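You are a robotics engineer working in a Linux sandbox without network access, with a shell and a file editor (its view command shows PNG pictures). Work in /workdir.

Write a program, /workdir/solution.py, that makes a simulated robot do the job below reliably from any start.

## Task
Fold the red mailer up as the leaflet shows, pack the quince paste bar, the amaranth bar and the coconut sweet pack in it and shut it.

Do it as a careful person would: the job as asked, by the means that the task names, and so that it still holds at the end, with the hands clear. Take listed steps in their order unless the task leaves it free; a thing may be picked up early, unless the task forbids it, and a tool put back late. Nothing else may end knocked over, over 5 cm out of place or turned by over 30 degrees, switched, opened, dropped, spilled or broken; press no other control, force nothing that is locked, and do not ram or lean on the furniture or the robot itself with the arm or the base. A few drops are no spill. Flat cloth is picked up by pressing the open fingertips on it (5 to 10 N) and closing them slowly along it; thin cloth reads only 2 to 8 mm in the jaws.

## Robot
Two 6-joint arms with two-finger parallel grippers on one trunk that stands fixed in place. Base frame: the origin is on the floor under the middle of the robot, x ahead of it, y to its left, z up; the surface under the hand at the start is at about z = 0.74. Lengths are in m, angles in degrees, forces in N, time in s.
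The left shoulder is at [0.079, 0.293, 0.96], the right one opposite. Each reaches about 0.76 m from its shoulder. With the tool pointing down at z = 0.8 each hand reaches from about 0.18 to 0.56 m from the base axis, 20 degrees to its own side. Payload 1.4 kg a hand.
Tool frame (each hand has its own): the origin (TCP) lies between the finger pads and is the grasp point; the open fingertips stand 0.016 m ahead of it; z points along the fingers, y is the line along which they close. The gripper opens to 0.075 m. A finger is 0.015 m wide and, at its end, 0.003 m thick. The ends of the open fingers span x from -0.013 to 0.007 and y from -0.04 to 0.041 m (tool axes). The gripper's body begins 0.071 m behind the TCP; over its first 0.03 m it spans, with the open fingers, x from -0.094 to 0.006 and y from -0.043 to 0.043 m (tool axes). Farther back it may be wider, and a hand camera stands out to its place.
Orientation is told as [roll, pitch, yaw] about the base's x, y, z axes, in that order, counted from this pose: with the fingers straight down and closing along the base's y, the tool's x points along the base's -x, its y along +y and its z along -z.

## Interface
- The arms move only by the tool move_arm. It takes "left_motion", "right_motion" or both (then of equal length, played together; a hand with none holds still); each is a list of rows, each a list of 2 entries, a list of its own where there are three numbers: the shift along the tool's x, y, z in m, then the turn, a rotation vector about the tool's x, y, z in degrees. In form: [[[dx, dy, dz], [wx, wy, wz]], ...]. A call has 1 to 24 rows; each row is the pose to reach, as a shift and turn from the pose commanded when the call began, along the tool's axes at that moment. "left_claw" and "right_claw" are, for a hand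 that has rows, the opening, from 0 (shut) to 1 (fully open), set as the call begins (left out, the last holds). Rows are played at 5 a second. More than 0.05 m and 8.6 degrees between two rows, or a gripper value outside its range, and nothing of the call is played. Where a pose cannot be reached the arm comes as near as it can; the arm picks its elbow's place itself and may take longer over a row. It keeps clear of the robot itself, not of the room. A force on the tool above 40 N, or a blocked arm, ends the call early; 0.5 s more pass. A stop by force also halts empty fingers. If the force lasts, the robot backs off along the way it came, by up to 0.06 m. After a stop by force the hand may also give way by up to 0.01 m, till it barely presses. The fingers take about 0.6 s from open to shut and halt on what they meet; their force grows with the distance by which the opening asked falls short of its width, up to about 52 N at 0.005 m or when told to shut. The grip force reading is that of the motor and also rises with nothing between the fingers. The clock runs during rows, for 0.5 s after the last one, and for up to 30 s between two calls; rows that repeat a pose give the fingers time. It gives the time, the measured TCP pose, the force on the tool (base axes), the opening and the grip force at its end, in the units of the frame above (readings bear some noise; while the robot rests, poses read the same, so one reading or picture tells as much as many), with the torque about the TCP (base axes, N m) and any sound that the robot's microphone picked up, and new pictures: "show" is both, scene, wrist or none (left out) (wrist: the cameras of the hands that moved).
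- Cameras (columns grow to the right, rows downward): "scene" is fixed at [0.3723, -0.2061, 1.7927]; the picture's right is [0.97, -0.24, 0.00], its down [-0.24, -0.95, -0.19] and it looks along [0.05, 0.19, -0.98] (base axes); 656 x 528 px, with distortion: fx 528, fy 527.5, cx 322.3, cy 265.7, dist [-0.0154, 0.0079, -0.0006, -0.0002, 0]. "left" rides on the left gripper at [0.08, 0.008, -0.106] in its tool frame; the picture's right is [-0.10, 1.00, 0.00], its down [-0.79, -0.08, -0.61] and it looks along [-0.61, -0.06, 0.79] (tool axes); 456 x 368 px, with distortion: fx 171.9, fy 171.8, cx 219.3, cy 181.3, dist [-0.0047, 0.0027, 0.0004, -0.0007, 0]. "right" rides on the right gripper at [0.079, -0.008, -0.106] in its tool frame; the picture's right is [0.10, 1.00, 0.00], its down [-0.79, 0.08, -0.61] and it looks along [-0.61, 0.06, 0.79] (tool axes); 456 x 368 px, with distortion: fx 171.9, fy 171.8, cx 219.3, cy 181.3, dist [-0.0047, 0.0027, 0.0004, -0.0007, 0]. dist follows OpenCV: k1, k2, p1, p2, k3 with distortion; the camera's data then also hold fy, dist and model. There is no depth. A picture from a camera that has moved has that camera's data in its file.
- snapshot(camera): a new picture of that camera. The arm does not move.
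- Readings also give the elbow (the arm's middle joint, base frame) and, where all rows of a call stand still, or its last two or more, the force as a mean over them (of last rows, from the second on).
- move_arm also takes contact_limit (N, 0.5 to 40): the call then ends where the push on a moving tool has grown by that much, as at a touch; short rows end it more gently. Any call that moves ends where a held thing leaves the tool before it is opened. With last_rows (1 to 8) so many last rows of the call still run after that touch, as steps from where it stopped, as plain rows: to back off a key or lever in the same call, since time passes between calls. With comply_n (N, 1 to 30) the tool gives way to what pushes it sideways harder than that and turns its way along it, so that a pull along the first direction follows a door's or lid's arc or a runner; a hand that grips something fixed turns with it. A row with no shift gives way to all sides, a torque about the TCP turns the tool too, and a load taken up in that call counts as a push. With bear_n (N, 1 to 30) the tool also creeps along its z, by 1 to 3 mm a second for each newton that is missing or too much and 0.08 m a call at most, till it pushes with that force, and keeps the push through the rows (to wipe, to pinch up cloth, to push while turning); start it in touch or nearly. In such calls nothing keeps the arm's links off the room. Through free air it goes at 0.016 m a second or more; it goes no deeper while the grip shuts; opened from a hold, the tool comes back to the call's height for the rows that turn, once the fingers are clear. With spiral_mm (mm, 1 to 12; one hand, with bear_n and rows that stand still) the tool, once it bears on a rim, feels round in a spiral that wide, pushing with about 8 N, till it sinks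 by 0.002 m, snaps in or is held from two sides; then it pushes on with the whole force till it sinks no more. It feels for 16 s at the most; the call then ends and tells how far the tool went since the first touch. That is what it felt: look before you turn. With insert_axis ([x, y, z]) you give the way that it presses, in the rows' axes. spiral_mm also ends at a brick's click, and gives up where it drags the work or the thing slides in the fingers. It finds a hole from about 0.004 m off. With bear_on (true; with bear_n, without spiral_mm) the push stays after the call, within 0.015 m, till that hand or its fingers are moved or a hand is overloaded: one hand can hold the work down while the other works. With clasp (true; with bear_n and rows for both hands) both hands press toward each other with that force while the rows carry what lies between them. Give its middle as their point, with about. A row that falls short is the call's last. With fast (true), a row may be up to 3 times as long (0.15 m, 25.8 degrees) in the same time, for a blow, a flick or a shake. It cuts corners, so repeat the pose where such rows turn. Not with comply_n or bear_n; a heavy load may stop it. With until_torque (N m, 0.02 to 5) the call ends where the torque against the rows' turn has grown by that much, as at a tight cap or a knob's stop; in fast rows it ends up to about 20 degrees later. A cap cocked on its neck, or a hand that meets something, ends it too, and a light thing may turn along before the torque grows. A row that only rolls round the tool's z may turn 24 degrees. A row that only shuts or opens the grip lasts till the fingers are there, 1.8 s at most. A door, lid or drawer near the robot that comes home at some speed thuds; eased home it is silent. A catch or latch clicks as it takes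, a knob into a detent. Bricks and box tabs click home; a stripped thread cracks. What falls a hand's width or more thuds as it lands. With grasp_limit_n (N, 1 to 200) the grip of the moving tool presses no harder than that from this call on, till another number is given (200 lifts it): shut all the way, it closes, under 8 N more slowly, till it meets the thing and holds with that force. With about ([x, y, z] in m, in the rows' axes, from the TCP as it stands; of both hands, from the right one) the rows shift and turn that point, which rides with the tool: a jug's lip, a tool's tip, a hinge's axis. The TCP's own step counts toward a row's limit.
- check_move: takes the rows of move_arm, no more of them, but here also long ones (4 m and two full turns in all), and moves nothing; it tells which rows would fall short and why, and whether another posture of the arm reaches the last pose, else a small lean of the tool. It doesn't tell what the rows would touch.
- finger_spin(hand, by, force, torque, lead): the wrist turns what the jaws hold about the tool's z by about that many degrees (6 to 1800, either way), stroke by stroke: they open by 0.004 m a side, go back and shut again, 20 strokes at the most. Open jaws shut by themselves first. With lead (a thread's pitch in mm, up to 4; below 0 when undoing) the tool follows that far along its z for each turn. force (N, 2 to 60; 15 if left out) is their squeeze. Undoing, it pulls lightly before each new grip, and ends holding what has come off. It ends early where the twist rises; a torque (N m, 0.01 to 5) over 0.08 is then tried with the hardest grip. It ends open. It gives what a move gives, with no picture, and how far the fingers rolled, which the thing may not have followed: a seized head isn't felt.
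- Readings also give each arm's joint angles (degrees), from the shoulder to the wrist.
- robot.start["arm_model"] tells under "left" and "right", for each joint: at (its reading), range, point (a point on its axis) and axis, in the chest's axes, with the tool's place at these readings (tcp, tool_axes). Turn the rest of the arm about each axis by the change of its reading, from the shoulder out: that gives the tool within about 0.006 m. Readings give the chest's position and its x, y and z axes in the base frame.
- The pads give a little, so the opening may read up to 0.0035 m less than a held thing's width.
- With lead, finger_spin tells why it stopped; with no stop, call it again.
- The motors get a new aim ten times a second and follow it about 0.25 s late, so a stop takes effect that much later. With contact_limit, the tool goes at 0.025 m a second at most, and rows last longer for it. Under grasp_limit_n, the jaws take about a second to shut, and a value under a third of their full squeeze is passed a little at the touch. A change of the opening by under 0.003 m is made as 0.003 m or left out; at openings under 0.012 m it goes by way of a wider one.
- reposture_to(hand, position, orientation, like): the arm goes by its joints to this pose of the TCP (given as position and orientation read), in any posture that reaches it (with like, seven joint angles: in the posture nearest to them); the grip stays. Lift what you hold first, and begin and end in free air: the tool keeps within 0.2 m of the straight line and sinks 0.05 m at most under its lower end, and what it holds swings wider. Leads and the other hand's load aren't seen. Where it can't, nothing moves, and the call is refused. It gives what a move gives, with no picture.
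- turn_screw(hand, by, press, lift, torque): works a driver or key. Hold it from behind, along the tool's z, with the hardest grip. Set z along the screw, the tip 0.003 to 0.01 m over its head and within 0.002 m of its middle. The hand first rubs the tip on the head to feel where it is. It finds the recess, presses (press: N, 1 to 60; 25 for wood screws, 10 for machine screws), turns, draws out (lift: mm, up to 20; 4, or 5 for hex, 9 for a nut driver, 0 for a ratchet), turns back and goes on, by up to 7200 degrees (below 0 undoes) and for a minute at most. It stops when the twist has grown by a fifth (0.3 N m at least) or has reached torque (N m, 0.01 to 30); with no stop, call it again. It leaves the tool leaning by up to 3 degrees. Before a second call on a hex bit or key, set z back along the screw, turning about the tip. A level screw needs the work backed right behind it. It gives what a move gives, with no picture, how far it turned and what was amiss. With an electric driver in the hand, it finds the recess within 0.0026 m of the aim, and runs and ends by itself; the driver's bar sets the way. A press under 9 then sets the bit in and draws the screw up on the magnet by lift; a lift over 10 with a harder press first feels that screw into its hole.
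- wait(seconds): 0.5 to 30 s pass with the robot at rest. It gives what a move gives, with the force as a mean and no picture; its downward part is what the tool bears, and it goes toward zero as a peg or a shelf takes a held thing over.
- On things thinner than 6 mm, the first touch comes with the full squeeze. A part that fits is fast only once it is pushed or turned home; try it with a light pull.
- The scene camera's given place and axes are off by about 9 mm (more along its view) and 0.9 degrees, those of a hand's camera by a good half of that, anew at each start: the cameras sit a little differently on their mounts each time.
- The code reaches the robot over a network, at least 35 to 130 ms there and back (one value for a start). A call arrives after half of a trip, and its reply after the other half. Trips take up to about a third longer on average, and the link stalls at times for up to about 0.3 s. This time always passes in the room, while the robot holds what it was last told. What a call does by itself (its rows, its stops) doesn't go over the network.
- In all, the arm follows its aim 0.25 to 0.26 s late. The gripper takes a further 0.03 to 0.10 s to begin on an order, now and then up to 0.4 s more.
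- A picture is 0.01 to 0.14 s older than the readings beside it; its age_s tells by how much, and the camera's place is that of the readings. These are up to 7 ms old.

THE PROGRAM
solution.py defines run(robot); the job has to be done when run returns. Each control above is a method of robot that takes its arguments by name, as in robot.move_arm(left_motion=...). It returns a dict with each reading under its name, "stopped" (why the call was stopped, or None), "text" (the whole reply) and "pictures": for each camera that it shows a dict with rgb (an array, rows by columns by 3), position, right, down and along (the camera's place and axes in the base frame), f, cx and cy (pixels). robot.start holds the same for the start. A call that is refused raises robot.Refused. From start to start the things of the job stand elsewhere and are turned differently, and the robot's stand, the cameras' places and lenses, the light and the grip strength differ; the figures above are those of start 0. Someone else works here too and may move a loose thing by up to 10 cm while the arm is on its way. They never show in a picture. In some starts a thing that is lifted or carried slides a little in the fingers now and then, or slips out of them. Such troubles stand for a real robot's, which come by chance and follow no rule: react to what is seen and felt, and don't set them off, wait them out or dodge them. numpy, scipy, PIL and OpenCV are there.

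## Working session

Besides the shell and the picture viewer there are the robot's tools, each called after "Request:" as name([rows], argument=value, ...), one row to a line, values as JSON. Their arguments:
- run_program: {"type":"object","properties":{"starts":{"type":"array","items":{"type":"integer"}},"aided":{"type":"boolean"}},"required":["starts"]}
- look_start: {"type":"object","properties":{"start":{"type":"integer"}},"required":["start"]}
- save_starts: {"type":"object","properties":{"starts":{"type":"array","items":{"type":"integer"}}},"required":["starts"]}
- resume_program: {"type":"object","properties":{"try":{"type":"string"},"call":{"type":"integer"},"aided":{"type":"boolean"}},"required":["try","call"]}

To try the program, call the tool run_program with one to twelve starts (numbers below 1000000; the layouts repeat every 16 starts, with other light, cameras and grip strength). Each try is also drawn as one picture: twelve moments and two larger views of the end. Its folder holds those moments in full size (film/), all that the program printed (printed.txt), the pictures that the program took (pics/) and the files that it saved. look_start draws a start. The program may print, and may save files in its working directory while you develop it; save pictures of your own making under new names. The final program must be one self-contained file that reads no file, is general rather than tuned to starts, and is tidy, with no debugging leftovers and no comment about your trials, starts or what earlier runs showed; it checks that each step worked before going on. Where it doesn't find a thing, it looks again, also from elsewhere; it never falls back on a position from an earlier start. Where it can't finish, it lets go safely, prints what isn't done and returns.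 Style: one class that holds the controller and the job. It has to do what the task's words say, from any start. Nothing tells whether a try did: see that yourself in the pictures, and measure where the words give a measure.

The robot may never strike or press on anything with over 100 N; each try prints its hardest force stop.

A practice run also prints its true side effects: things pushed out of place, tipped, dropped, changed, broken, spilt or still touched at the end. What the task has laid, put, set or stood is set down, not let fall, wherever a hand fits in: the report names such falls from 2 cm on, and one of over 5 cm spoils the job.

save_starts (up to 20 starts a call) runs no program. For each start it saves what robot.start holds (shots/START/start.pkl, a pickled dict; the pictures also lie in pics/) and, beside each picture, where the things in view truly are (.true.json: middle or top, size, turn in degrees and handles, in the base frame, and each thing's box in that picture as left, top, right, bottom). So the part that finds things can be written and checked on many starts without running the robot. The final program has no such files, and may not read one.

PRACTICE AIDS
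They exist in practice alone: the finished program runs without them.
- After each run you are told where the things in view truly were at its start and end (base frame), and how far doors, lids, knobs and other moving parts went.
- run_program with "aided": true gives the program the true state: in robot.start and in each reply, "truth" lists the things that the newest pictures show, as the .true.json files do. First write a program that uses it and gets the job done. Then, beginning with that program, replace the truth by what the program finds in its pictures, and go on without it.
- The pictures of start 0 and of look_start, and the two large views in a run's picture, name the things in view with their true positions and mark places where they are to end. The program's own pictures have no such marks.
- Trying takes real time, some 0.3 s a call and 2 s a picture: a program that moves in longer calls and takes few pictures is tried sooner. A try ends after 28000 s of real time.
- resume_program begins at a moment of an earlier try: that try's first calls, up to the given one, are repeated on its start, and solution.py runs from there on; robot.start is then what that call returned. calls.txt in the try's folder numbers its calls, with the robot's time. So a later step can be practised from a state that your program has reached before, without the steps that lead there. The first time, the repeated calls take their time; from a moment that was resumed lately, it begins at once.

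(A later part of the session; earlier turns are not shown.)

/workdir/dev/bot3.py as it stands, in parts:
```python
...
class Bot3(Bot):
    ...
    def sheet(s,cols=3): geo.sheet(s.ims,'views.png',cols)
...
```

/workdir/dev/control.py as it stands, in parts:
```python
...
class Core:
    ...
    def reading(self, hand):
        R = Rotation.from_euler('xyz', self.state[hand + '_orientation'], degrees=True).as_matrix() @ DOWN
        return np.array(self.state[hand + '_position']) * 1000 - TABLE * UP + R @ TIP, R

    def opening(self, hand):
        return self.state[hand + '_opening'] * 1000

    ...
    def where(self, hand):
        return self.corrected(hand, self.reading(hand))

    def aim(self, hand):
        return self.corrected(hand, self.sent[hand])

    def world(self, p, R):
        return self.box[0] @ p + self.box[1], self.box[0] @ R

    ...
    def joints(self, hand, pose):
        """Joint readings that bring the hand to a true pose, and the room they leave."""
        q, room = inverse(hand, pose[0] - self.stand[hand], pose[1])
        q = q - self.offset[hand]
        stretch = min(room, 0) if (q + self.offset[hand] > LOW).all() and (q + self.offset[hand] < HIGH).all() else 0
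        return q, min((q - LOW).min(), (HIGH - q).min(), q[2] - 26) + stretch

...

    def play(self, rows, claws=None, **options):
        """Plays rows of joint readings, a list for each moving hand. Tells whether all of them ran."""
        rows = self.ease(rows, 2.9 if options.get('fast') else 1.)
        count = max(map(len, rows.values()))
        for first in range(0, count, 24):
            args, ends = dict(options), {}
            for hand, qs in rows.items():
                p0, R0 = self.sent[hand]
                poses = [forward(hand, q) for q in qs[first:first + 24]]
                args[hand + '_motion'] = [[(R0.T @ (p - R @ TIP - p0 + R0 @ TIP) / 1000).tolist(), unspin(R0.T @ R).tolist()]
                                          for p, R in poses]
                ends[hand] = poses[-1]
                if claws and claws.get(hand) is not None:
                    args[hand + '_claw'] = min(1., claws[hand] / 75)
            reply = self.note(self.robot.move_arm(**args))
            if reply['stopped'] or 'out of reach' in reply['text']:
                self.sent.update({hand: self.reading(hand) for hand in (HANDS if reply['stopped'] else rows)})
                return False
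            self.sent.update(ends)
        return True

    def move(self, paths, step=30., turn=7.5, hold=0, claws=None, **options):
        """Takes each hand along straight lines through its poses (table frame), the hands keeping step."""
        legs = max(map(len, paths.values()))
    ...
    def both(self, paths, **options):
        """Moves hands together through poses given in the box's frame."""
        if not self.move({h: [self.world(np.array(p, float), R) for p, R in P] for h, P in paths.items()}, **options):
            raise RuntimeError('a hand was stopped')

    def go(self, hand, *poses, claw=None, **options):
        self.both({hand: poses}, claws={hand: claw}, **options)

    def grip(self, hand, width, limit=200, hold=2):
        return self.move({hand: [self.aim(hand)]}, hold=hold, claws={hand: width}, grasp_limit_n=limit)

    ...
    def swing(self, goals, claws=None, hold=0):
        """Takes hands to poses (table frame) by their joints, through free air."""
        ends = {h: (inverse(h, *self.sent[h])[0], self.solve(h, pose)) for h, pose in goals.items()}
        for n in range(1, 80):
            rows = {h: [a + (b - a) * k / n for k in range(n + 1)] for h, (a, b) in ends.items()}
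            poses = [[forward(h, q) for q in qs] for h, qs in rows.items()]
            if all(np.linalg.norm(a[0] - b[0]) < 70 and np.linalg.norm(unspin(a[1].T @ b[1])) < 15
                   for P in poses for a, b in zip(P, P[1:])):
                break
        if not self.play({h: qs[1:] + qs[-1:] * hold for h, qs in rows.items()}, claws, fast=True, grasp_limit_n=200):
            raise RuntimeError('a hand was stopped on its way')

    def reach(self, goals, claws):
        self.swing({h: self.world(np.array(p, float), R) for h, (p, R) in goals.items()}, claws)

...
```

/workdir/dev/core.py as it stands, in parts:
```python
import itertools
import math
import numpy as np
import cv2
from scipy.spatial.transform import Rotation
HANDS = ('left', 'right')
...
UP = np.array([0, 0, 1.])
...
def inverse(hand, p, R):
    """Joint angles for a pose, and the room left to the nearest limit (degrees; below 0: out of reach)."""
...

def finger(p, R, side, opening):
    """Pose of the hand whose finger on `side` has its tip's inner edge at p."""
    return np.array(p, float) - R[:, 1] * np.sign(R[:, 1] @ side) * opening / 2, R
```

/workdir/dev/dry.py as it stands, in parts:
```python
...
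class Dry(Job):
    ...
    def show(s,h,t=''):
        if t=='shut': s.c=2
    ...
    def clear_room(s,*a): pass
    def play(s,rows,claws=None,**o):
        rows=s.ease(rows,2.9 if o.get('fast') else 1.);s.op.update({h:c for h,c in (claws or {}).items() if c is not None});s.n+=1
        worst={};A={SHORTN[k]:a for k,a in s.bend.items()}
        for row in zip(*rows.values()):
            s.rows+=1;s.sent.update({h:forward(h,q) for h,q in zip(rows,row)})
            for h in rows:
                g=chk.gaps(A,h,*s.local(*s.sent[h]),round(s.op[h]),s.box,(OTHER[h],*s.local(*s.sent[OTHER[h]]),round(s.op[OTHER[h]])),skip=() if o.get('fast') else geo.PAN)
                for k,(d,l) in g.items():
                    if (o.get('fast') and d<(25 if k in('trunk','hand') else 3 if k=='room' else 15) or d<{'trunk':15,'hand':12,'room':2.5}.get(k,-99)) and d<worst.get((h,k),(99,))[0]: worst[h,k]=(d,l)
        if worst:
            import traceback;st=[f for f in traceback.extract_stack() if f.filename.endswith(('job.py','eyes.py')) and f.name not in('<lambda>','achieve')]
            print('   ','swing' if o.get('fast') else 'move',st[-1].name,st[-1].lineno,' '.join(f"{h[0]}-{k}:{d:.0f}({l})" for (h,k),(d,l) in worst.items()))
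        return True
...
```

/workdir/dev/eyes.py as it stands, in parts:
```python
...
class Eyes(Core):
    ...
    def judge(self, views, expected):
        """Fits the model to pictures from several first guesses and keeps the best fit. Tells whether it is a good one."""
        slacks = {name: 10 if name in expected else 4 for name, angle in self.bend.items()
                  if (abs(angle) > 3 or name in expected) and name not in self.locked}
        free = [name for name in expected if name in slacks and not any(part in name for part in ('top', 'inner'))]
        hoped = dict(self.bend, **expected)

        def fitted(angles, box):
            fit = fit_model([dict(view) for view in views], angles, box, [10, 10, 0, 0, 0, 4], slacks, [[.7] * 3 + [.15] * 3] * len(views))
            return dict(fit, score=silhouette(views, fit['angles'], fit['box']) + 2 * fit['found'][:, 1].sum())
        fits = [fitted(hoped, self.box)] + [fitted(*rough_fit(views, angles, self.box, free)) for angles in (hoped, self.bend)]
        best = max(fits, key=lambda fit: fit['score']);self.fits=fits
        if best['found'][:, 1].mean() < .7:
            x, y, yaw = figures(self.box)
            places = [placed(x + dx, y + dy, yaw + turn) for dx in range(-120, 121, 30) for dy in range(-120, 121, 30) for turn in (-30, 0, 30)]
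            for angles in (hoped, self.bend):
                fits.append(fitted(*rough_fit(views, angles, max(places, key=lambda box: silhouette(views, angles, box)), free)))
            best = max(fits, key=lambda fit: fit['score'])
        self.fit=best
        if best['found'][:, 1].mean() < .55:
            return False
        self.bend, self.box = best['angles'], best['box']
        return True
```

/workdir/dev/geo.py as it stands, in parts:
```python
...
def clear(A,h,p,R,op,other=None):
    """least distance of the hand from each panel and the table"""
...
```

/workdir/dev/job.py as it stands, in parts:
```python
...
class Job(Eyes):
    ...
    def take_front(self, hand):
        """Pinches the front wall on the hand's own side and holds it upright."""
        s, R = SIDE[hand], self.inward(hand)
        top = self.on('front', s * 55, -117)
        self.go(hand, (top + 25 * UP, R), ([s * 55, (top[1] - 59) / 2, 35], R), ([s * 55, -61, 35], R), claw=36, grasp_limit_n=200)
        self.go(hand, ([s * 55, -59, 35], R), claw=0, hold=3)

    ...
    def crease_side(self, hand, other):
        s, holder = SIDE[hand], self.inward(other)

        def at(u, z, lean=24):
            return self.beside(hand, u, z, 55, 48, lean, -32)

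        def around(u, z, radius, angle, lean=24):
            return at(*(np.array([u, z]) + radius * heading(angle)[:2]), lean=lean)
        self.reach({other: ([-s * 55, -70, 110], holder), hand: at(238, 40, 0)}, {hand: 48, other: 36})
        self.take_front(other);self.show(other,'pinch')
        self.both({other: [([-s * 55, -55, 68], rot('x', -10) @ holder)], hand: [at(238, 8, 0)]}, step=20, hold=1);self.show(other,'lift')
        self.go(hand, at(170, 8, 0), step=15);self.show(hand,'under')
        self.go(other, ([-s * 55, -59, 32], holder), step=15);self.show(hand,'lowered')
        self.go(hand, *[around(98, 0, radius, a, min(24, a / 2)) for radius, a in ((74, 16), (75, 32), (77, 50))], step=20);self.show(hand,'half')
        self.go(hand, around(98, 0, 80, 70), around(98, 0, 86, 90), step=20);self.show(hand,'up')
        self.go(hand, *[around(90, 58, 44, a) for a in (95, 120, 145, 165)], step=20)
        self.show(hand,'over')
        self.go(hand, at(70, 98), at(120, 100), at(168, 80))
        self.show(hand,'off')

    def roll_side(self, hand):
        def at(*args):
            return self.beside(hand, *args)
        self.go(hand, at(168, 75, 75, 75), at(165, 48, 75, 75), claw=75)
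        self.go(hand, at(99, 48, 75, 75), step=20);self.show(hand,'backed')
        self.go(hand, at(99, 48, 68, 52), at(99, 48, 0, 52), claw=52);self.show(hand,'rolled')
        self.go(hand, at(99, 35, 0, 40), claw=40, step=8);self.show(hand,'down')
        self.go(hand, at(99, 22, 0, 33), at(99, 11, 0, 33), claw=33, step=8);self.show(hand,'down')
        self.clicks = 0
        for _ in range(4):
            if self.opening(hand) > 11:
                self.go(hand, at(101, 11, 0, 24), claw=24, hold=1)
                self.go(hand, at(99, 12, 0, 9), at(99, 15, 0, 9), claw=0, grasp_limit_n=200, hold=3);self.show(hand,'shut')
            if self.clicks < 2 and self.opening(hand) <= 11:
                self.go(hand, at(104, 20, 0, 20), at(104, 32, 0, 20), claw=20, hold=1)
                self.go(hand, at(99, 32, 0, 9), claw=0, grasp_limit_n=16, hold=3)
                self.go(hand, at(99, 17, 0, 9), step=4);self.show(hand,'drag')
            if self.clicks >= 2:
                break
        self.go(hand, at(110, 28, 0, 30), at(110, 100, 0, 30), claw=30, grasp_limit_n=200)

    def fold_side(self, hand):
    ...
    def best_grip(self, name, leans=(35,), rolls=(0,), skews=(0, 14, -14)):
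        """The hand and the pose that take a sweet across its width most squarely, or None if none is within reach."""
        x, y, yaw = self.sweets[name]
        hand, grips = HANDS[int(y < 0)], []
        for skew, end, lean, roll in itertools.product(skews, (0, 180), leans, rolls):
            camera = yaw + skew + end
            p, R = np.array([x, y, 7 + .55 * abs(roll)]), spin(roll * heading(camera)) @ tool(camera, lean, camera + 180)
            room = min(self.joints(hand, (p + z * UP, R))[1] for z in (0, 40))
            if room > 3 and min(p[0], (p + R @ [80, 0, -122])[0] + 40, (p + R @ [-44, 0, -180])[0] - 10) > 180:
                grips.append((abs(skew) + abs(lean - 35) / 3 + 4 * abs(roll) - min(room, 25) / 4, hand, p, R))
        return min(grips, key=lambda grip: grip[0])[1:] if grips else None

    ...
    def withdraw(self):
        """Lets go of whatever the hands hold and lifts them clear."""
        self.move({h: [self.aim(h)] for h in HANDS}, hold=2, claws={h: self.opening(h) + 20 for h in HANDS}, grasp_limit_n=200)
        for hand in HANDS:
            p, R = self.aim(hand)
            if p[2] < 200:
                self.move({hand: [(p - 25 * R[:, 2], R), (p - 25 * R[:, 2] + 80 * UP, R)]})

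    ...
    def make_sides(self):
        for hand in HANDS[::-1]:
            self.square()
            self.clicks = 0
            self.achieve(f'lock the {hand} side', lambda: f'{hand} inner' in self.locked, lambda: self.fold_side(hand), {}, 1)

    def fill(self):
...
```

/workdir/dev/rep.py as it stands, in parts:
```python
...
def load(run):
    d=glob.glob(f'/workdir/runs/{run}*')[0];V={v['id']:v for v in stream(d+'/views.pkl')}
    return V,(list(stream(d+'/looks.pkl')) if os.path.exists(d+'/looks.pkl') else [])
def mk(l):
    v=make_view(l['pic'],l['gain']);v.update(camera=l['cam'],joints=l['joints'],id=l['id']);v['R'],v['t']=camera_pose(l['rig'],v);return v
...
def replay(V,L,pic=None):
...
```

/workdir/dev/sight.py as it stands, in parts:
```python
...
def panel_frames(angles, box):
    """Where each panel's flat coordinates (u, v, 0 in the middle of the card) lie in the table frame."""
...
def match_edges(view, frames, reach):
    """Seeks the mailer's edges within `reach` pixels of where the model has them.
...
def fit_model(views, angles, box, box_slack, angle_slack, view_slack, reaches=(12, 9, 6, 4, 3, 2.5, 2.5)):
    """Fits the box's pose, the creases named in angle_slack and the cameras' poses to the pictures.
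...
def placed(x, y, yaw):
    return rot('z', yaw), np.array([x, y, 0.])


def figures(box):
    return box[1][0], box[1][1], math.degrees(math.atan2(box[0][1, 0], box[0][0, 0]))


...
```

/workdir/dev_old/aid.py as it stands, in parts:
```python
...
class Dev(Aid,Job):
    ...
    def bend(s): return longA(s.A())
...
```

```bash
cd /workdir; python - <<'E'
import re
def sub(fn,pairs):
    s=open(fn).read()
    for a,b in pairs:
        assert s.count(a)==1,(fn,a,s.count(a));s=s.replace(a,b)
    open(fn,'w').write(s)
sub('dev/core.py',[("import math\n","import math\nimport re\n"),
("def finger(p, R, side, opening):",'''def trunk_gap(p, R):
    """How far the hand's camera, body and wrist stay from the plate that carries the shoulders."""
    bulk = p + np.array([(80, 0, -122), (-60, 0, -115), (-44, 0, -180), (-44, 0, -220)]) @ R.T
    return (np.linalg.norm(bulk - np.clip(bulk, (-300, -400, 120), (150, 400, 190)), axis=1) - (22, 50, 35, 35)).min()


def finger(p, R, side, opening):''')])
sub('dev/control.py',[("    def play(self, rows, claws=None, **options):","    def play(self, rows, claws=None, again=3, **options):"),
('''            if reply['stopped'] or 'out of reach' in reply['text']:
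                self.sent.update({hand: self.reading(hand) for hand in (HANDS if reply['stopped'] else rows)})
                return False
''','''            if reply['stopped'] or 'out of reach' in reply['text']:
                waiting = {hand: [inverse(hand, *self.sent[hand])[0]] * count for hand in HANDS}
                self.sent.update({hand: self.reading(hand) for hand in (HANDS if reply['stopped'] else rows)})
                let_slip = re.search(r'row (\\d+)[^\\n]*left the tool', reply['text'])
                return bool(let_slip and again) and self.play(
                    {hand: qs[min(count, first + int(let_slip[1])) - 1:] for hand, qs in (waiting | rows).items()}, claws, again - 1, **options)
'''),
('''        if not self.move({h: [self.world(np.array(p, float), R) for p, R in P] for h, P in paths.items()}, **options):
            raise RuntimeError('a hand was stopped')
''','''        paths = {h: [self.world(np.array(p, float), R) for p, R in P] for h, P in paths.items()}
        if not self.move(paths, **options):
            self.insist({h: P[-1] for h, P in paths.items()})

    def insist(self, goals):
        for hand, (p, _) in goals.items():
            if np.linalg.norm(self.where(hand)[0] - p) > 25:
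                raise RuntimeError(f'the {hand} hand was stopped on its way')
'''),
("            raise RuntimeError('a hand was stopped on its way')\n","            self.insist(goals)\n")])
sub('dev/eyes.py',[('''        slacks = {name: 10 if''','''        expected = {name: angle for name, angle in expected.items() if name not in self.locked}
        slacks = {name: 10 if'''),
("[name for name in expected if name in slacks and not any(","[name for name in expected if not any(")])
sub('dev/job.py',[
('''        self.reach({other: ([-s * 55, -70, 110], holder), hand: at(238, 40, 0)}, {hand: 48, other: 36})
        self.take_front(other);self.show(other,'pinch')
''','''        self.reach({other: ([-s * 55, -70, 110], holder), hand: at(238, 40, 0)}, {hand: 48, other: 36})
        self.take_front(other);self.show(other,'pinch')
        if self.bend[f'{hand} outer'] > 25:
            return
'''),
('''lambda: self.fold_side(hand), {}, 1)''','''lambda: self.fold_side(hand),
                         {f'{hand} outer': 48, f'{hand} top': 45, f'{hand} inner': 35})'''),
('''        self.go(hand, at(99, 22, 0, 33), at(99, 11, 0, 33), claw=33, step=8);self.show(hand,'down')
''','''        self.go(hand, at(99, 22, 0, 33), at(99, 11, 0, 33), claw=33, step=8);self.show(hand,'down')
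'''),
('''                self.go(hand, at(101, 11, 0, 24), claw=24, hold=1)
''','''                self.go(hand, at(100, 11, 0, 26), claw=26, hold=1)
'''),
('''            room = min(self.joints(hand, (p + z * UP, R))[1] for z in (0, 40))
            if room > 3 and min(p[0], (p + R @ [80, 0, -122])[0] + 40, (p + R @ [-44, 0, -180])[0] - 10) > 180:
''','''            room = min(self.joints(hand, (p + z * UP, R))[1] for z in (0, 40))
            if room > 3 and min(trunk_gap(p + z * UP, R) for z in (0, 40, 75)) > 15:
'''),
('''        """Lets go of whatever the hands hold and lifts them clear."""
        self.move({h: [self.aim(h)] for h in HANDS}, hold=2, claws={h: self.opening(h) + 20 for h in HANDS}, grasp_limit_n=200)
        for hand in HANDS:
            p, R = self.aim(hand)
            if p[2] < 200:
''','''        """Lets go and lifts the hands clear, the one that holds the box steady last."""
        for hand in sorted(HANDS, key=self.opening, reverse=True):
            self.grip(hand, self.opening(hand) + 30 * (self.opening(hand) > 1))
            p, R = self.aim(hand)
            if p[2] < 200:
''')])
E
sed -i 's/def play(s,rows,claws=None,\*\*o):/def play(s,rows,claws=None,again=3,**o):/' dev/dry.py
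```

```text
(no output)
```

Request:
resume_program(try="071_start2", call=223, aided=true)

```text
start 2: the program ran to its end; ended at 446 s after 62 calls; force stops 0; side effects: none; picture: runs/073_start2/film.png
truly, at the start (base frame, m): red mailer middle [0.446, -0.118, 0.741], turned -89.0 degrees; quince paste bar middle [0.678, 0.136, 0.75], turned -60.0 degrees; red mailer inside top [0.45, -0.118, 0.743], turned -89.0 degrees; amaranth bar middle [0.52, 0.244, 0.749], turned 161.0 degrees; coconut sweet pack middle [0.603, -0.348, 0.749], turned -165.0 degrees; red mailer front wall middle [0.358, -0.119, 0.741], turned to 0.0 degrees (shut 90.0, open 0.0); red mailer right front ear middle [0.361, -0.24, 0.741], turned to -0.0 degrees (shut 90.0, open 0.0); red mailer right outer wall middle [0.447, -0.246, 0.741], turned to -0.0 degrees (shut 90.0, open 0.0); red mailer right wall top middle [0.448, -0.278, 0.741], turned to 0.0 degrees (shut 90.0, open 0.0); red mailer left front ear middle [0.358, 0.002, 0.741], turned to -0.0 degrees (shut 90.0, open 0.0); red mailer right inner wall middle [0.448, -0.31, 0.741], turned to 0.0 degrees (shut 90.0, open 0.0); red mailer left outer wall middle [0.445, 0.009, 0.741], turned to -0.0 degrees (shut 90.0, open 0.0); red mailer back wall middle [0.534, -0.117, 0.741], turned to -0.0 degrees (shut 90.0, open 0.0); red mailer right back ear middle [0.534, -0.238, 0.741], turned to 0.0 degrees (shut 90.0, open 0.0); red mailer left wall top middle [0.444, 0.041, 0.741], turned to 0.0 degrees (shut 90.0, open 0.0); red mailer left inner wall middle [0.444, 0.073, 0.741], turned to 0.0 degrees (shut 90.0, open 0.0)
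truly, at the end (base frame, m): red mailer middle [0.395, 0.001, 0.741], turned -91.0 degrees; quince paste bar middle [0.511, 0.435, 0.75], turned -85.0 degrees; red mailer inside top [0.399, 0.001, 0.743], turned -91.0 degrees; amaranth bar middle [0.414, 0.38, 0.749], turned 90.0 degrees; coconut sweet pack middle [0.399, -0.387, 0.749], turned -90.0 degrees; red mailer left wall top middle [0.397, 0.097, 0.8], turned to 80.8 degrees (shut 90.0, open 0.0); red mailer right wall top middle [0.393, -0.094, 0.8], turned to 80.1 degrees (shut 90.0, open 0.0); red mailer right lid wing middle [0.467, -0.108, 0.856], turned to 0.2 degrees (shut 90.0, open 0.0); red mailer left lid wing middle [0.471, 0.108, 0.856], turned to 0.3 degrees (shut 90.0, open 0.0); red mailer left outer wall middle [0.397, 0.1, 0.771], turned to 89.6 degrees (shut 90.0, open 0.0); red mailer right outer wall middle [0.393, -0.097, 0.771], turned to 89.6 degrees (shut 90.0, open 0.0); red mailer left inner wall middle [0.397, 0.093, 0.772], turned to 98.4 degrees (shut 90.0, open 0.0); red mailer right inner wall middle [0.393, -0.09, 0.772], turned to 99.0 degrees (shut 90.0, open 0.0); red mailer tuck flap middle [0.481, 0.0, 0.936], turned to 18.5 degrees (shut 90.0, open 0.0); red mailer front wall middle [0.336, 0.002, 0.77], turned to 89.4 degrees (shut 90.0, open 0.0); red mailer lid middle [0.469, 0.0, 0.855], turned to -12.9 degrees (shut 90.0, open 0.0)
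truly, parts that move: red mailer front wall turns from 90 (shut) to 0 (open) degrees: 0 at the start, 0 to 90.4 on the way, 89.4 at the end; red mailer right front ear turns from 90 (shut) to 0 (open) degrees: -0 at the start, -0 to 91.2 on the way, 89.5 at the end; red mailer right outer wall turns from 90 (shut) to 0 (open) degrees: -0 at the start, -0 to 90.5 on the way, 89.6 at the end; red mailer right wall top turns from 90 (shut) to 0 (open) degrees: 0 at the start, -0.1 to 97.9 on the way, 80.1 at the end; red mailer left front ear turns from 90 (shut) to 0 (open) degrees: -0 at the start, -0 to 90.5 on the way, 89.5 at the end; red mailer right inner wall turns from 90 (shut) to 0 (open) degrees: 0 at the start, 0 to 107.4 on the way, 99 at the end; red mailer left outer wall turns from 90 (shut) to 0 (open) degrees: -0 at the start, -0 to 90.5 on the way, 89.6 at the end; red mailer back wall turns from 90 (shut) to 0 (open) degrees: -0 at the start, -0 to 88.9 on the way, 88.9 at the end
resumed 0.0 223
== lock the right side @223 t=356
#237 down r(79,-12,40) e(-0,3,5) F(-0,0,4) o40 B=85 li=0 lo=1 lt=0 ri=35 ro=90 rt=92 |-2,8,0 r0,0,2
#238 down r(81,-12,15) e(-2,3,4) F(0,0,4) o33 B=86 li=0 lo=1 lt=0 ri=55 ro=90 rt=98 |-2,8,0 r0,0,2
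#240 shut r(94,-13,15) e(-1,2,0) F(-2,2,-5) o8 B=86 li=0 lo=1 lt=0 ri=107 ro=90 rt=73 |-1,8,1 r0,-0,1
   ># 243 heard: click, click
#243 drag r(95,-15,29) e(1,-0,12) F(4,-6,27) o9 B=86 li=0 lo=1 lt=0 ri=100 ro=90 rt=80 |-0,8,0 r0,0,1
look T=16(23) ro=90 rt=80 ri=99 [415.   2. -90.] err [ 0. -1. -0.] 0.88 1s
== set the box straight @246 t=393
look T=18(29) [392.   1. -91.] err [ 0. -1.  0.] 0.82 1s
== lock the left side @255 t=406
#272 down l(-78,-10,39) e(1,5,4) F(1,0,4) o40 B=88 li=26 lo=90 lt=100 ri=99 ro=90 rt=80 |4,4,0 r-0,0,-2
#273 down l(-82,-10,12) e(0,5,1) F(1,-1,2) o33 B=88 li=56 lo=90 lt=99 ri=99 ro=90 rt=80 |4,4,0 r0,0,-2
   ># 274 stopped in row 2 (left hand): the held thing left the tool; the commanded pose is now the measured one
#276 shut l(-97,-15,14) e(-2,-0,-1) F(-1,0,-3) o9 B=88 li=110 lo=90 lt=70 ri=99 ro=90 rt=80 |-1,3,1 r0,1,-1
   ># 279 heard: click, click
#279 drag l(-99,-16,25) e(-4,-1,8) F(-4,-6,28) o9 B=88 li=100 lo=90 lt=81 ri=99 ro=90 rt=80 |-1,3,0 r0,0,-1
look T=18(31) lo=90 lt=81 li=98 [395.   1. -91.] err [-1. -1.  0.] 0.81 1s
CHEAT
== end @282 t=446
```

```bash
cd /workdir/dev; python rep.py 073 "(280,)"; python rep.py 071_start10,069 | cut -c1-190
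```

```text
117 F=1 T=0 err[-0.8  0.  -0. ] 0.92 [-18, 0, 0]
133 F=14 T=10 err[ 0.2  0.3 -0. ] 0.93 [0, -2, -2]
147 B=96 L=-14 lbe=-45 rbe=-45 err[ 0.  -0.2  0.1] 0.93 [0, -32, -525]
161 F=81(86) T=11(19) err[-0.1  1.1  0. ] 0.84 [0, -6, -7]
171 F=81(76) err[-0.6 -0.2  0.2] 0.97 [0, -203, -203]
185 rfe=75 rbe=72 err[ 0.7 -1.1  0. ] 0.91 [0, 0, -89]
199 lfe=76 lbe=74 err[0.4 0.3 0.1] 0.93 [0, 0, -17]
224  err[-0.8  0.5  0.1] 0.92 [0, 0, 0] [None, None, None]
252  err[-1.2  0.5  0.2] 0.86 [0, -2, -2] [None, None, None]
258  err[-1.1  0.6  0.2] 0.86 [0, 0, 0] [None, None, None]
271  err[-0.8  0.8  0.2] 0.84 [0, 0, 0] [[54, 5, 2], None, None]
281  err[-1.3  0.9  0.2] 0.84 [0, 0, 0] [[53, 6, 3], None, None]
298  err[-1.6  0.7  0.1] 0.82 [0, 0, 0] [[54, 5, 1], [-56, 1, -1], None]
311  err[-1.5  0.9  0.1] 0.81 [0, 0, 0] [[56, 6, 3], [-53, 2, 0], [2, 2, 4]]
322 rw=90(94) err[-0.8  0.5  0.3] 0.82 [-2, 0, 0] [[57, 4, 1], [-53, 2, 1], [1, 1, 1]]
333 lw=90 err[-0.   0.6  0.1] 0.84 [-23, 0, -9] [[56, 3, 1], [-53, -4, -1], [1, -1, 0]]
343 T=46(51) rw=90(95) err[-1.4  0.7 -0.1] 0.79 [0, -6, -2] [[57, 2, 0], [-53, -2, -2], [2, -3, 1]]
355 L=39(42) err[-1.7  0.6  0.3] 0.81 [-2, 0, 0]
368 L=72(77) T=102(86) err[-1.8  1.2 -0.1] 0.73 [-19, -6, 0]
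376 L=91(87) T=88(102) err[-1.9  0.8  0.1] 0.82 [-10, -10, 0]
135 F=2 T=9 err[ 0.6  0.9 -0.2] 0.91 [0, 0, 0]
145 F=5 T=9 err[ 0.7  0.8 -0.1] 0.92 [-7, -10, 0]
155 F=5 T=9 err[ 0.7  0.9 -0.1] 0.93 [-4, -5, 0]
165 F=6 T=9 err[ 1.2  0.4 -0. ] 0.91 [-3, 0, 0]
175 F=12 T=9 err[ 0.2  1.3 -0.1] 0.91 [0, -1, 0]
185 B=-0 L=0 lbe=0 rbe=0 err[-0.3  1.6  0.1] 0.89 [-8734, -14, 0]
198 B=96 L=-12(-16) lbe=-45(-48) rbe=-45 err[ 0.5 -1.2 -0.3] 0.92 [0, -239, -447]
212 F=82 err[ 0.3  0.9 -0.1] 0.91 [-14, 0, -14]
222 L=-12(-18) T=10(19) err[-0.1  0.4  0.2] 0.89 [0, 0, 0]
236 rfe=75 rbe=74 err[ 0.8 -0.6  0.1] 0.90 [0, 0, -114]
250 lfe=74 lbe=73 err[ 0.2  0.3 -0. ] 0.91 [0, 0, -153]
281 rfe=90(81) rbe=90(79) ro=90(84) rt=78(80) ri=101(110) err[ 0.  -0.  -0.3] 0.91 [-425, 0, -73]
306 L=-13(-5) lfe=90(75) lbe=90(73) lo=90 lt=80(73) li=99 err[0.3 0.4 0.2] 0.83 [0, -1, -103] [None, None, None]
323  err[ 0.2  0.1 -0.1] 0.84 [0, 0, 0] [[50, 10, 2], None, None]
340  err[-0.5  0.5 -0.2] 0.84 [0, 0, 0] [[50, 11, -1], [-55, 9, 1], None]
357  err[-0.7  1.  -0.2] 0.84 [0, 0, 0] [[55, 11, 6], [-58, 6, 0], [-3, -1, 3]]
366  err[-0.6  0.7 -0.2] 0.82 [0, 0, 0] [[50, 14, -11], [-55, 11, -7], [-1, 5, -3]]
377 rw=91(93) err[ 0.2  0.2 -0. ] 0.83 [-17, 0, -16] [[48, 12, -8], [-56, 14, -6], [-2, 3, -3]]
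388 lw=89(94) err[-0.2  1.   0.1] 0.86 [-6, 0, 0] [[52, 12, 0], [-55, 10, 0], [-1, 4, 4]]
398 T=49(55) err[-0.6  0.3 -0.1] 0.84 [0, -11, -11] [[48, 11, -8], [-52, 11, -13], [-3, 5, 2]]
410 L=39(42) err[-1.3  0.7  0.3] 0.89 [0, 0, -1]
426 L=76(80) T=100(90) err[-1.8  0.9  0.3] 0.78 [-14, -24, 0]
```

View /tmp/v.png

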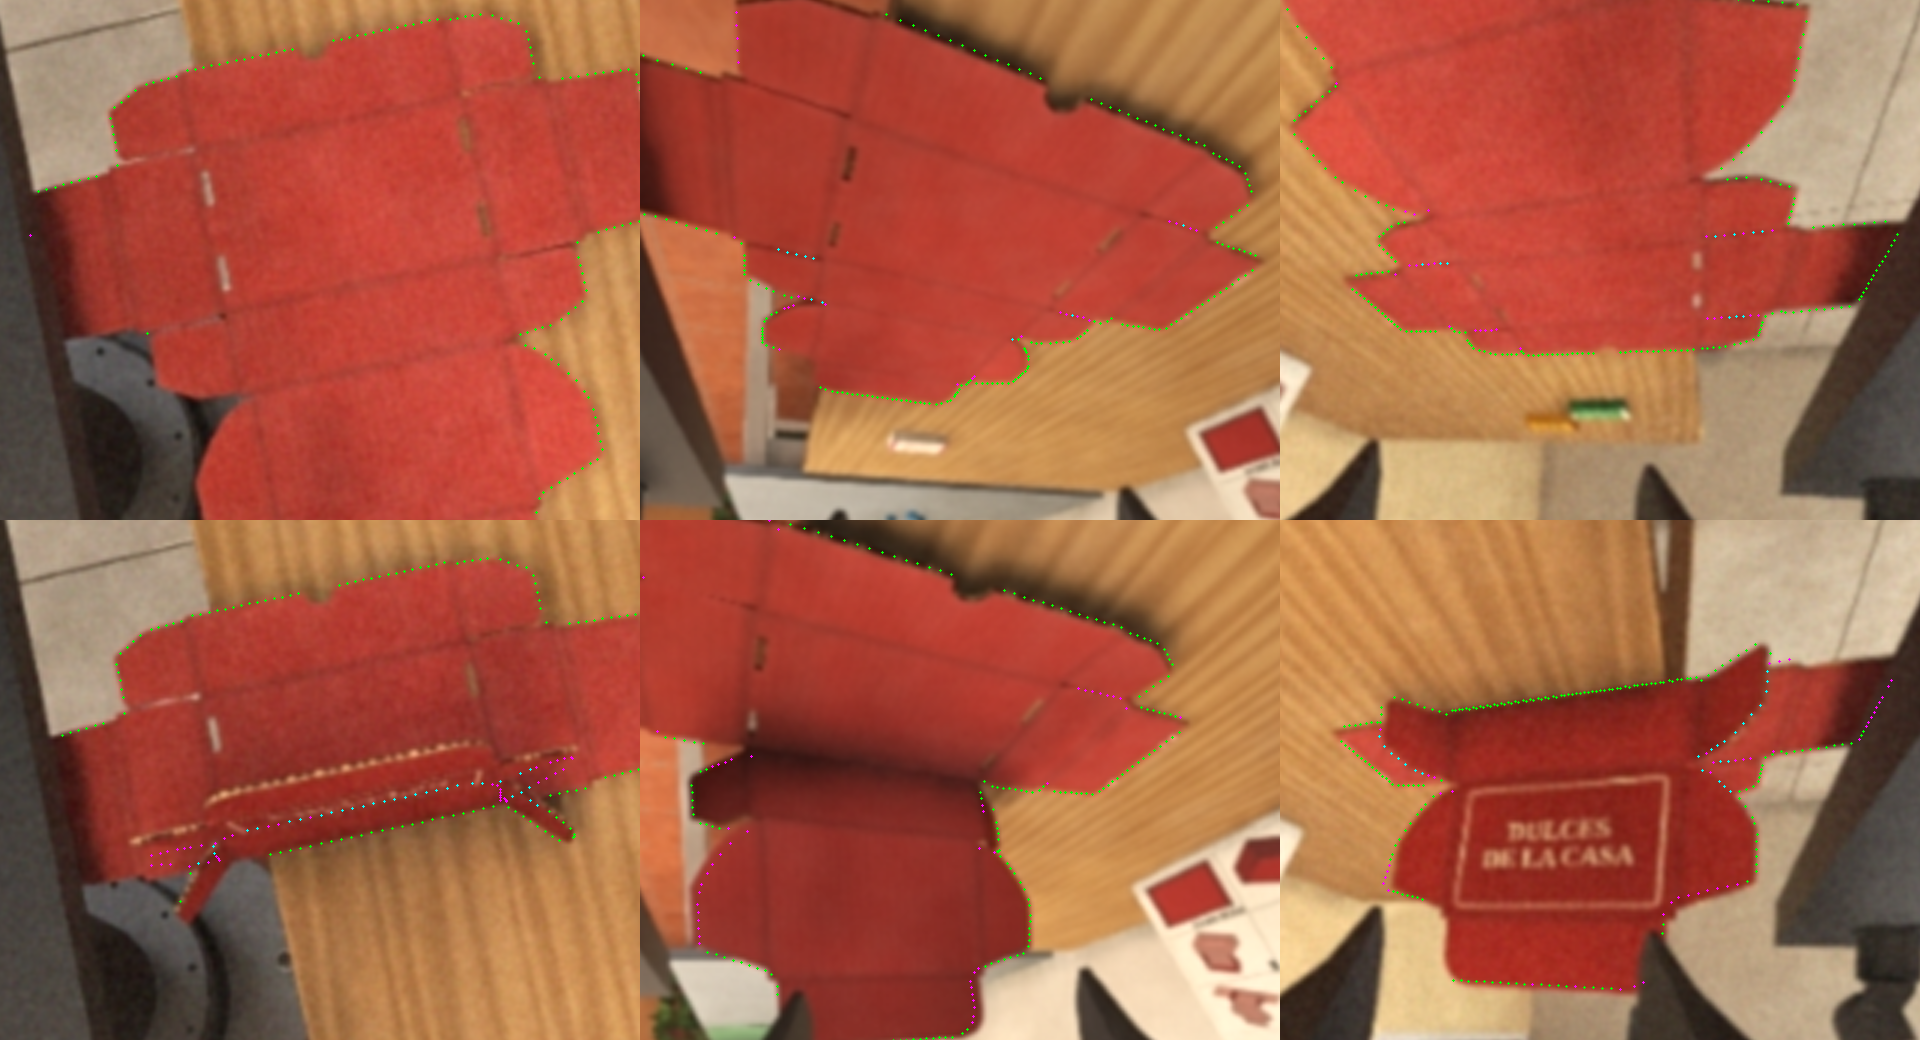

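```bash
cd /workdir/dev; python rep.py 073 | cut -c1-150; python rep.py 073 "(283,)"; python - <<'E'
from rep import *
pic=[]
for run,i in (('073',283),('071_start10',376)):
    V,LL=load(run)
    for L in LL:
        if L['ids'][0]==i: print(replay(V,L,pic)[0])
geo.sheet(pic,'/tmp/v.png',3)
E
```

```text
247 T=16(23) ro=90 rt=80 ri=99 err[ 0.3 -0.5 -0. ] 0.88 [-4, 0, 0] [None, None, None]
256 T=18(29) err[ 0.2 -1.2  0.1] 0.82 [0, -10, -10] [None, None, None]
283 T=18(31) lo=90 lt=81 li=98 err[-0.5 -0.6  0.1] 0.81 [-6, 0, 0] [None, None, None]
283 T=18(31) lo=90 lt=81 li=98 err[-0.5 -0.6  0.1] 0.81 [-6, 0, 0] [None, None, None]
283 T=18(31) lo=90 lt=81 li=98 err[-0.5 -0.6  0.1] 0.81 [-6, 0, 0] [None, None, None]
376 L=91(87) T=88(102) err[-1.9  0.8  0.1] 0.82 [-10, -10, 0]
```

View /tmp/v.png

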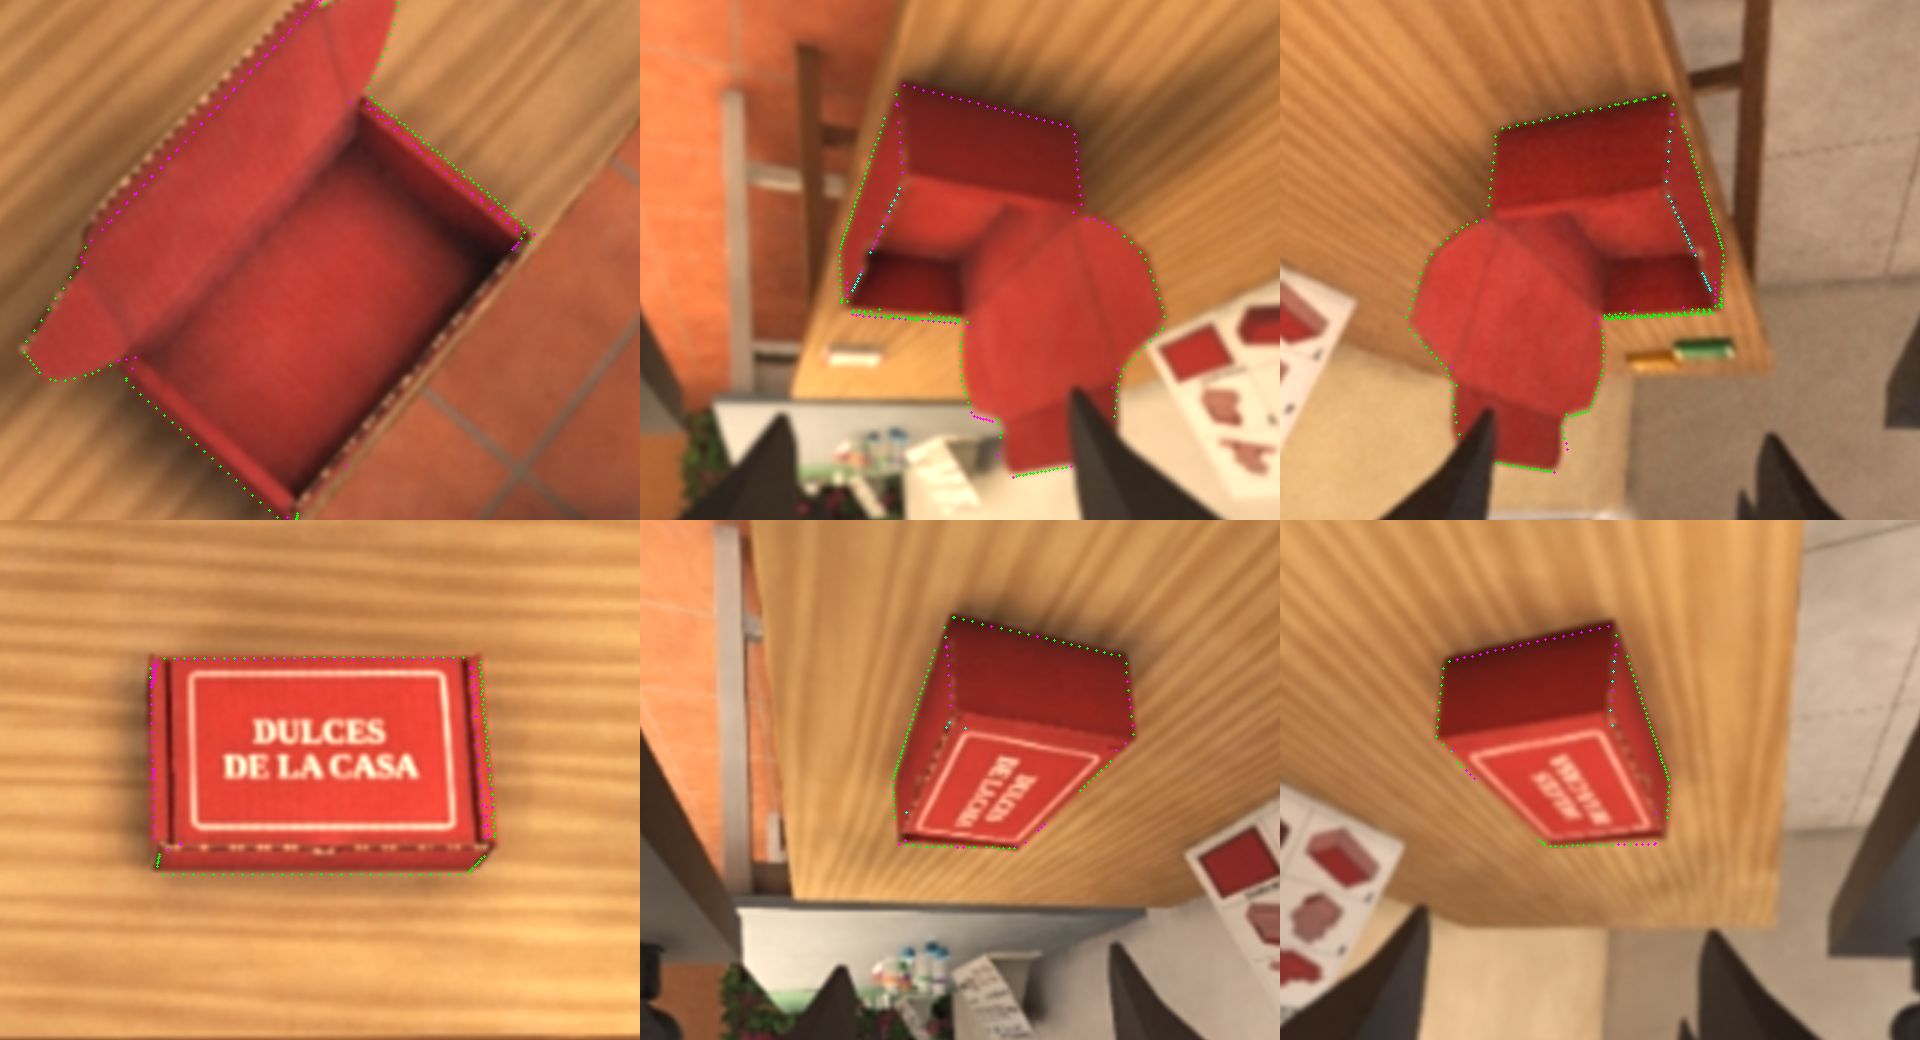

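```bash
cd /workdir/dev; cat > resid.py <<'E'
from rep import *
import collections
S=collections.defaultdict(list)
for run in ('069','071_start10','071_start7','071_start2','073'):
    V,LL=load(run)
    for L in LL:
        T=V[L['ids'][-1]];views=[mk(V[i]) for i in L['ids']]
        if T['A']['back']<50: continue
        box=placed(*(figures(T['box'])+L['gauge']))
        fit=fit_model(views,T['A'],box,[2,2,0,0,0,1],{},[[.7]*3+[.15]*3]*3,(4,3,2.5))
        fr=panel_frames(T['A'],fit['box'])
        for v in views:
            P,panel,n,off,sky=match_edges(v,fr,5)
            for p,k,o,s in zip(P,panel,off,sky):
                name=NAMES[k].replace('left ','').replace('right ','')
                if name=='tuck': name+=' end' if ((p-fr['tuck'][1])@fr['tuck'][0])[1]>283 else ' side'
                S[v['camera']=='scene',name,bool(s)].append(o)
for k in sorted(S):
    o=np.array(S[k])
    if len(o)>60: print(k,len(o),'found %.2f'%np.isfinite(o).mean(),'q',np.nanpercentile(o,[10,50,90]).round(2).tolist())
E
python resid.py
```

```text
(False, 'back', True) 375 found 1.00 q [-0.0, 0.31, 1.42]
(False, 'back ear', False) 472 found 0.97 q [-1.25, -0.25, 0.25]
(False, 'back ear', True) 1205 found 1.00 q [-0.43, 0.45, 1.46]
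(False, 'base', True) 485 found 0.96 q [-2.74, -0.01, 0.51]
(False, 'front', False) 1476 found 0.89 q [-0.75, 0.25, 1.25]
(False, 'front', True) 3410 found 0.99 q [-0.44, 0.05, 0.41]
(False, 'front ear', False) 560 found 0.93 q [-1.25, -0.25, 0.25]
(False, 'front ear', True) 1287 found 0.98 q [-0.86, 0.85, 2.87]
(False, 'inner', True) 3113 found 0.99 q [-0.66, 0.19, 0.71]
(False, 'lid', True) 1056 found 0.99 q [-0.43, 0.18, 2.46]
(False, 'outer', False) 386 found 0.91 q [-1.75, -1.25, -0.25]
(False, 'outer', True) 4086 found 0.99 q [-0.28, 0.12, 1.13]
(False, 'top', True) 1058 found 1.00 q [-0.6, -0.35, -0.13]
(False, 'tuck end', True) 1713 found 1.00 q [-1.31, -0.63, -0.18]
(False, 'tuck side', True) 1571 found 1.00 q [-1.51, -0.53, 0.11]
(False, 'wing', False) 325 found 0.93 q [-1.25, -0.25, 1.65]
(False, 'wing', True) 4252 found 0.96 q [-0.69, -0.08, 0.61]
(True, 'back', True) 346 found 0.95 q [-0.34, 0.43, 3.29]
(True, 'back ear', False) 106 found 0.94 q [-1.75, -0.75, 0.75]
(True, 'back ear', True) 530 found 0.98 q [-0.99, 2.08, 3.2]
(True, 'base', True) 639 found 0.98 q [-3.24, 0.17, 1.34]
(True, 'front', False) 406 found 0.89 q [0.25, 1.25, 2.25]
(True, 'front', True) 1768 found 0.99 q [-2.72, -0.42, 0.44]
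(True, 'front ear', False) 151 found 0.95 q [-1.75, -0.25, 0.75]
(True, 'front ear', True) 853 found 0.98 q [-2.64, -0.05, 2.97]
(True, 'inner', True) 2011 found 1.00 q [-0.29, 0.2, 3.63]
(True, 'lid', True) 593 found 0.96 q [-0.4, 1.13, 3.14]
(True, 'outer', True) 1489 found 1.00 q [-0.34, 0.13, 0.61]
(True, 'top', True) 1034 found 1.00 q [0.19, 0.69, 4.13]
(True, 'tuck end', False) 119 found 0.73 q [-1.75, 0.25, 1.25]
(True, 'tuck end', True) 987 found 0.96 q [-2.89, -1.09, -0.38]
(True, 'tuck side', False) 97 found 0.80 q [-0.75, 0.75, 3.25]
(True, 'tuck side', True) 808 found 0.93 q [-1.7, -0.28, 0.78]
(True, 'wing', False) 251 found 0.91 q [-0.75, 0.75, 3.25]
(True, 'wing', True) 1947 found 0.99 q [-1.25, -0.1, 0.68]
```

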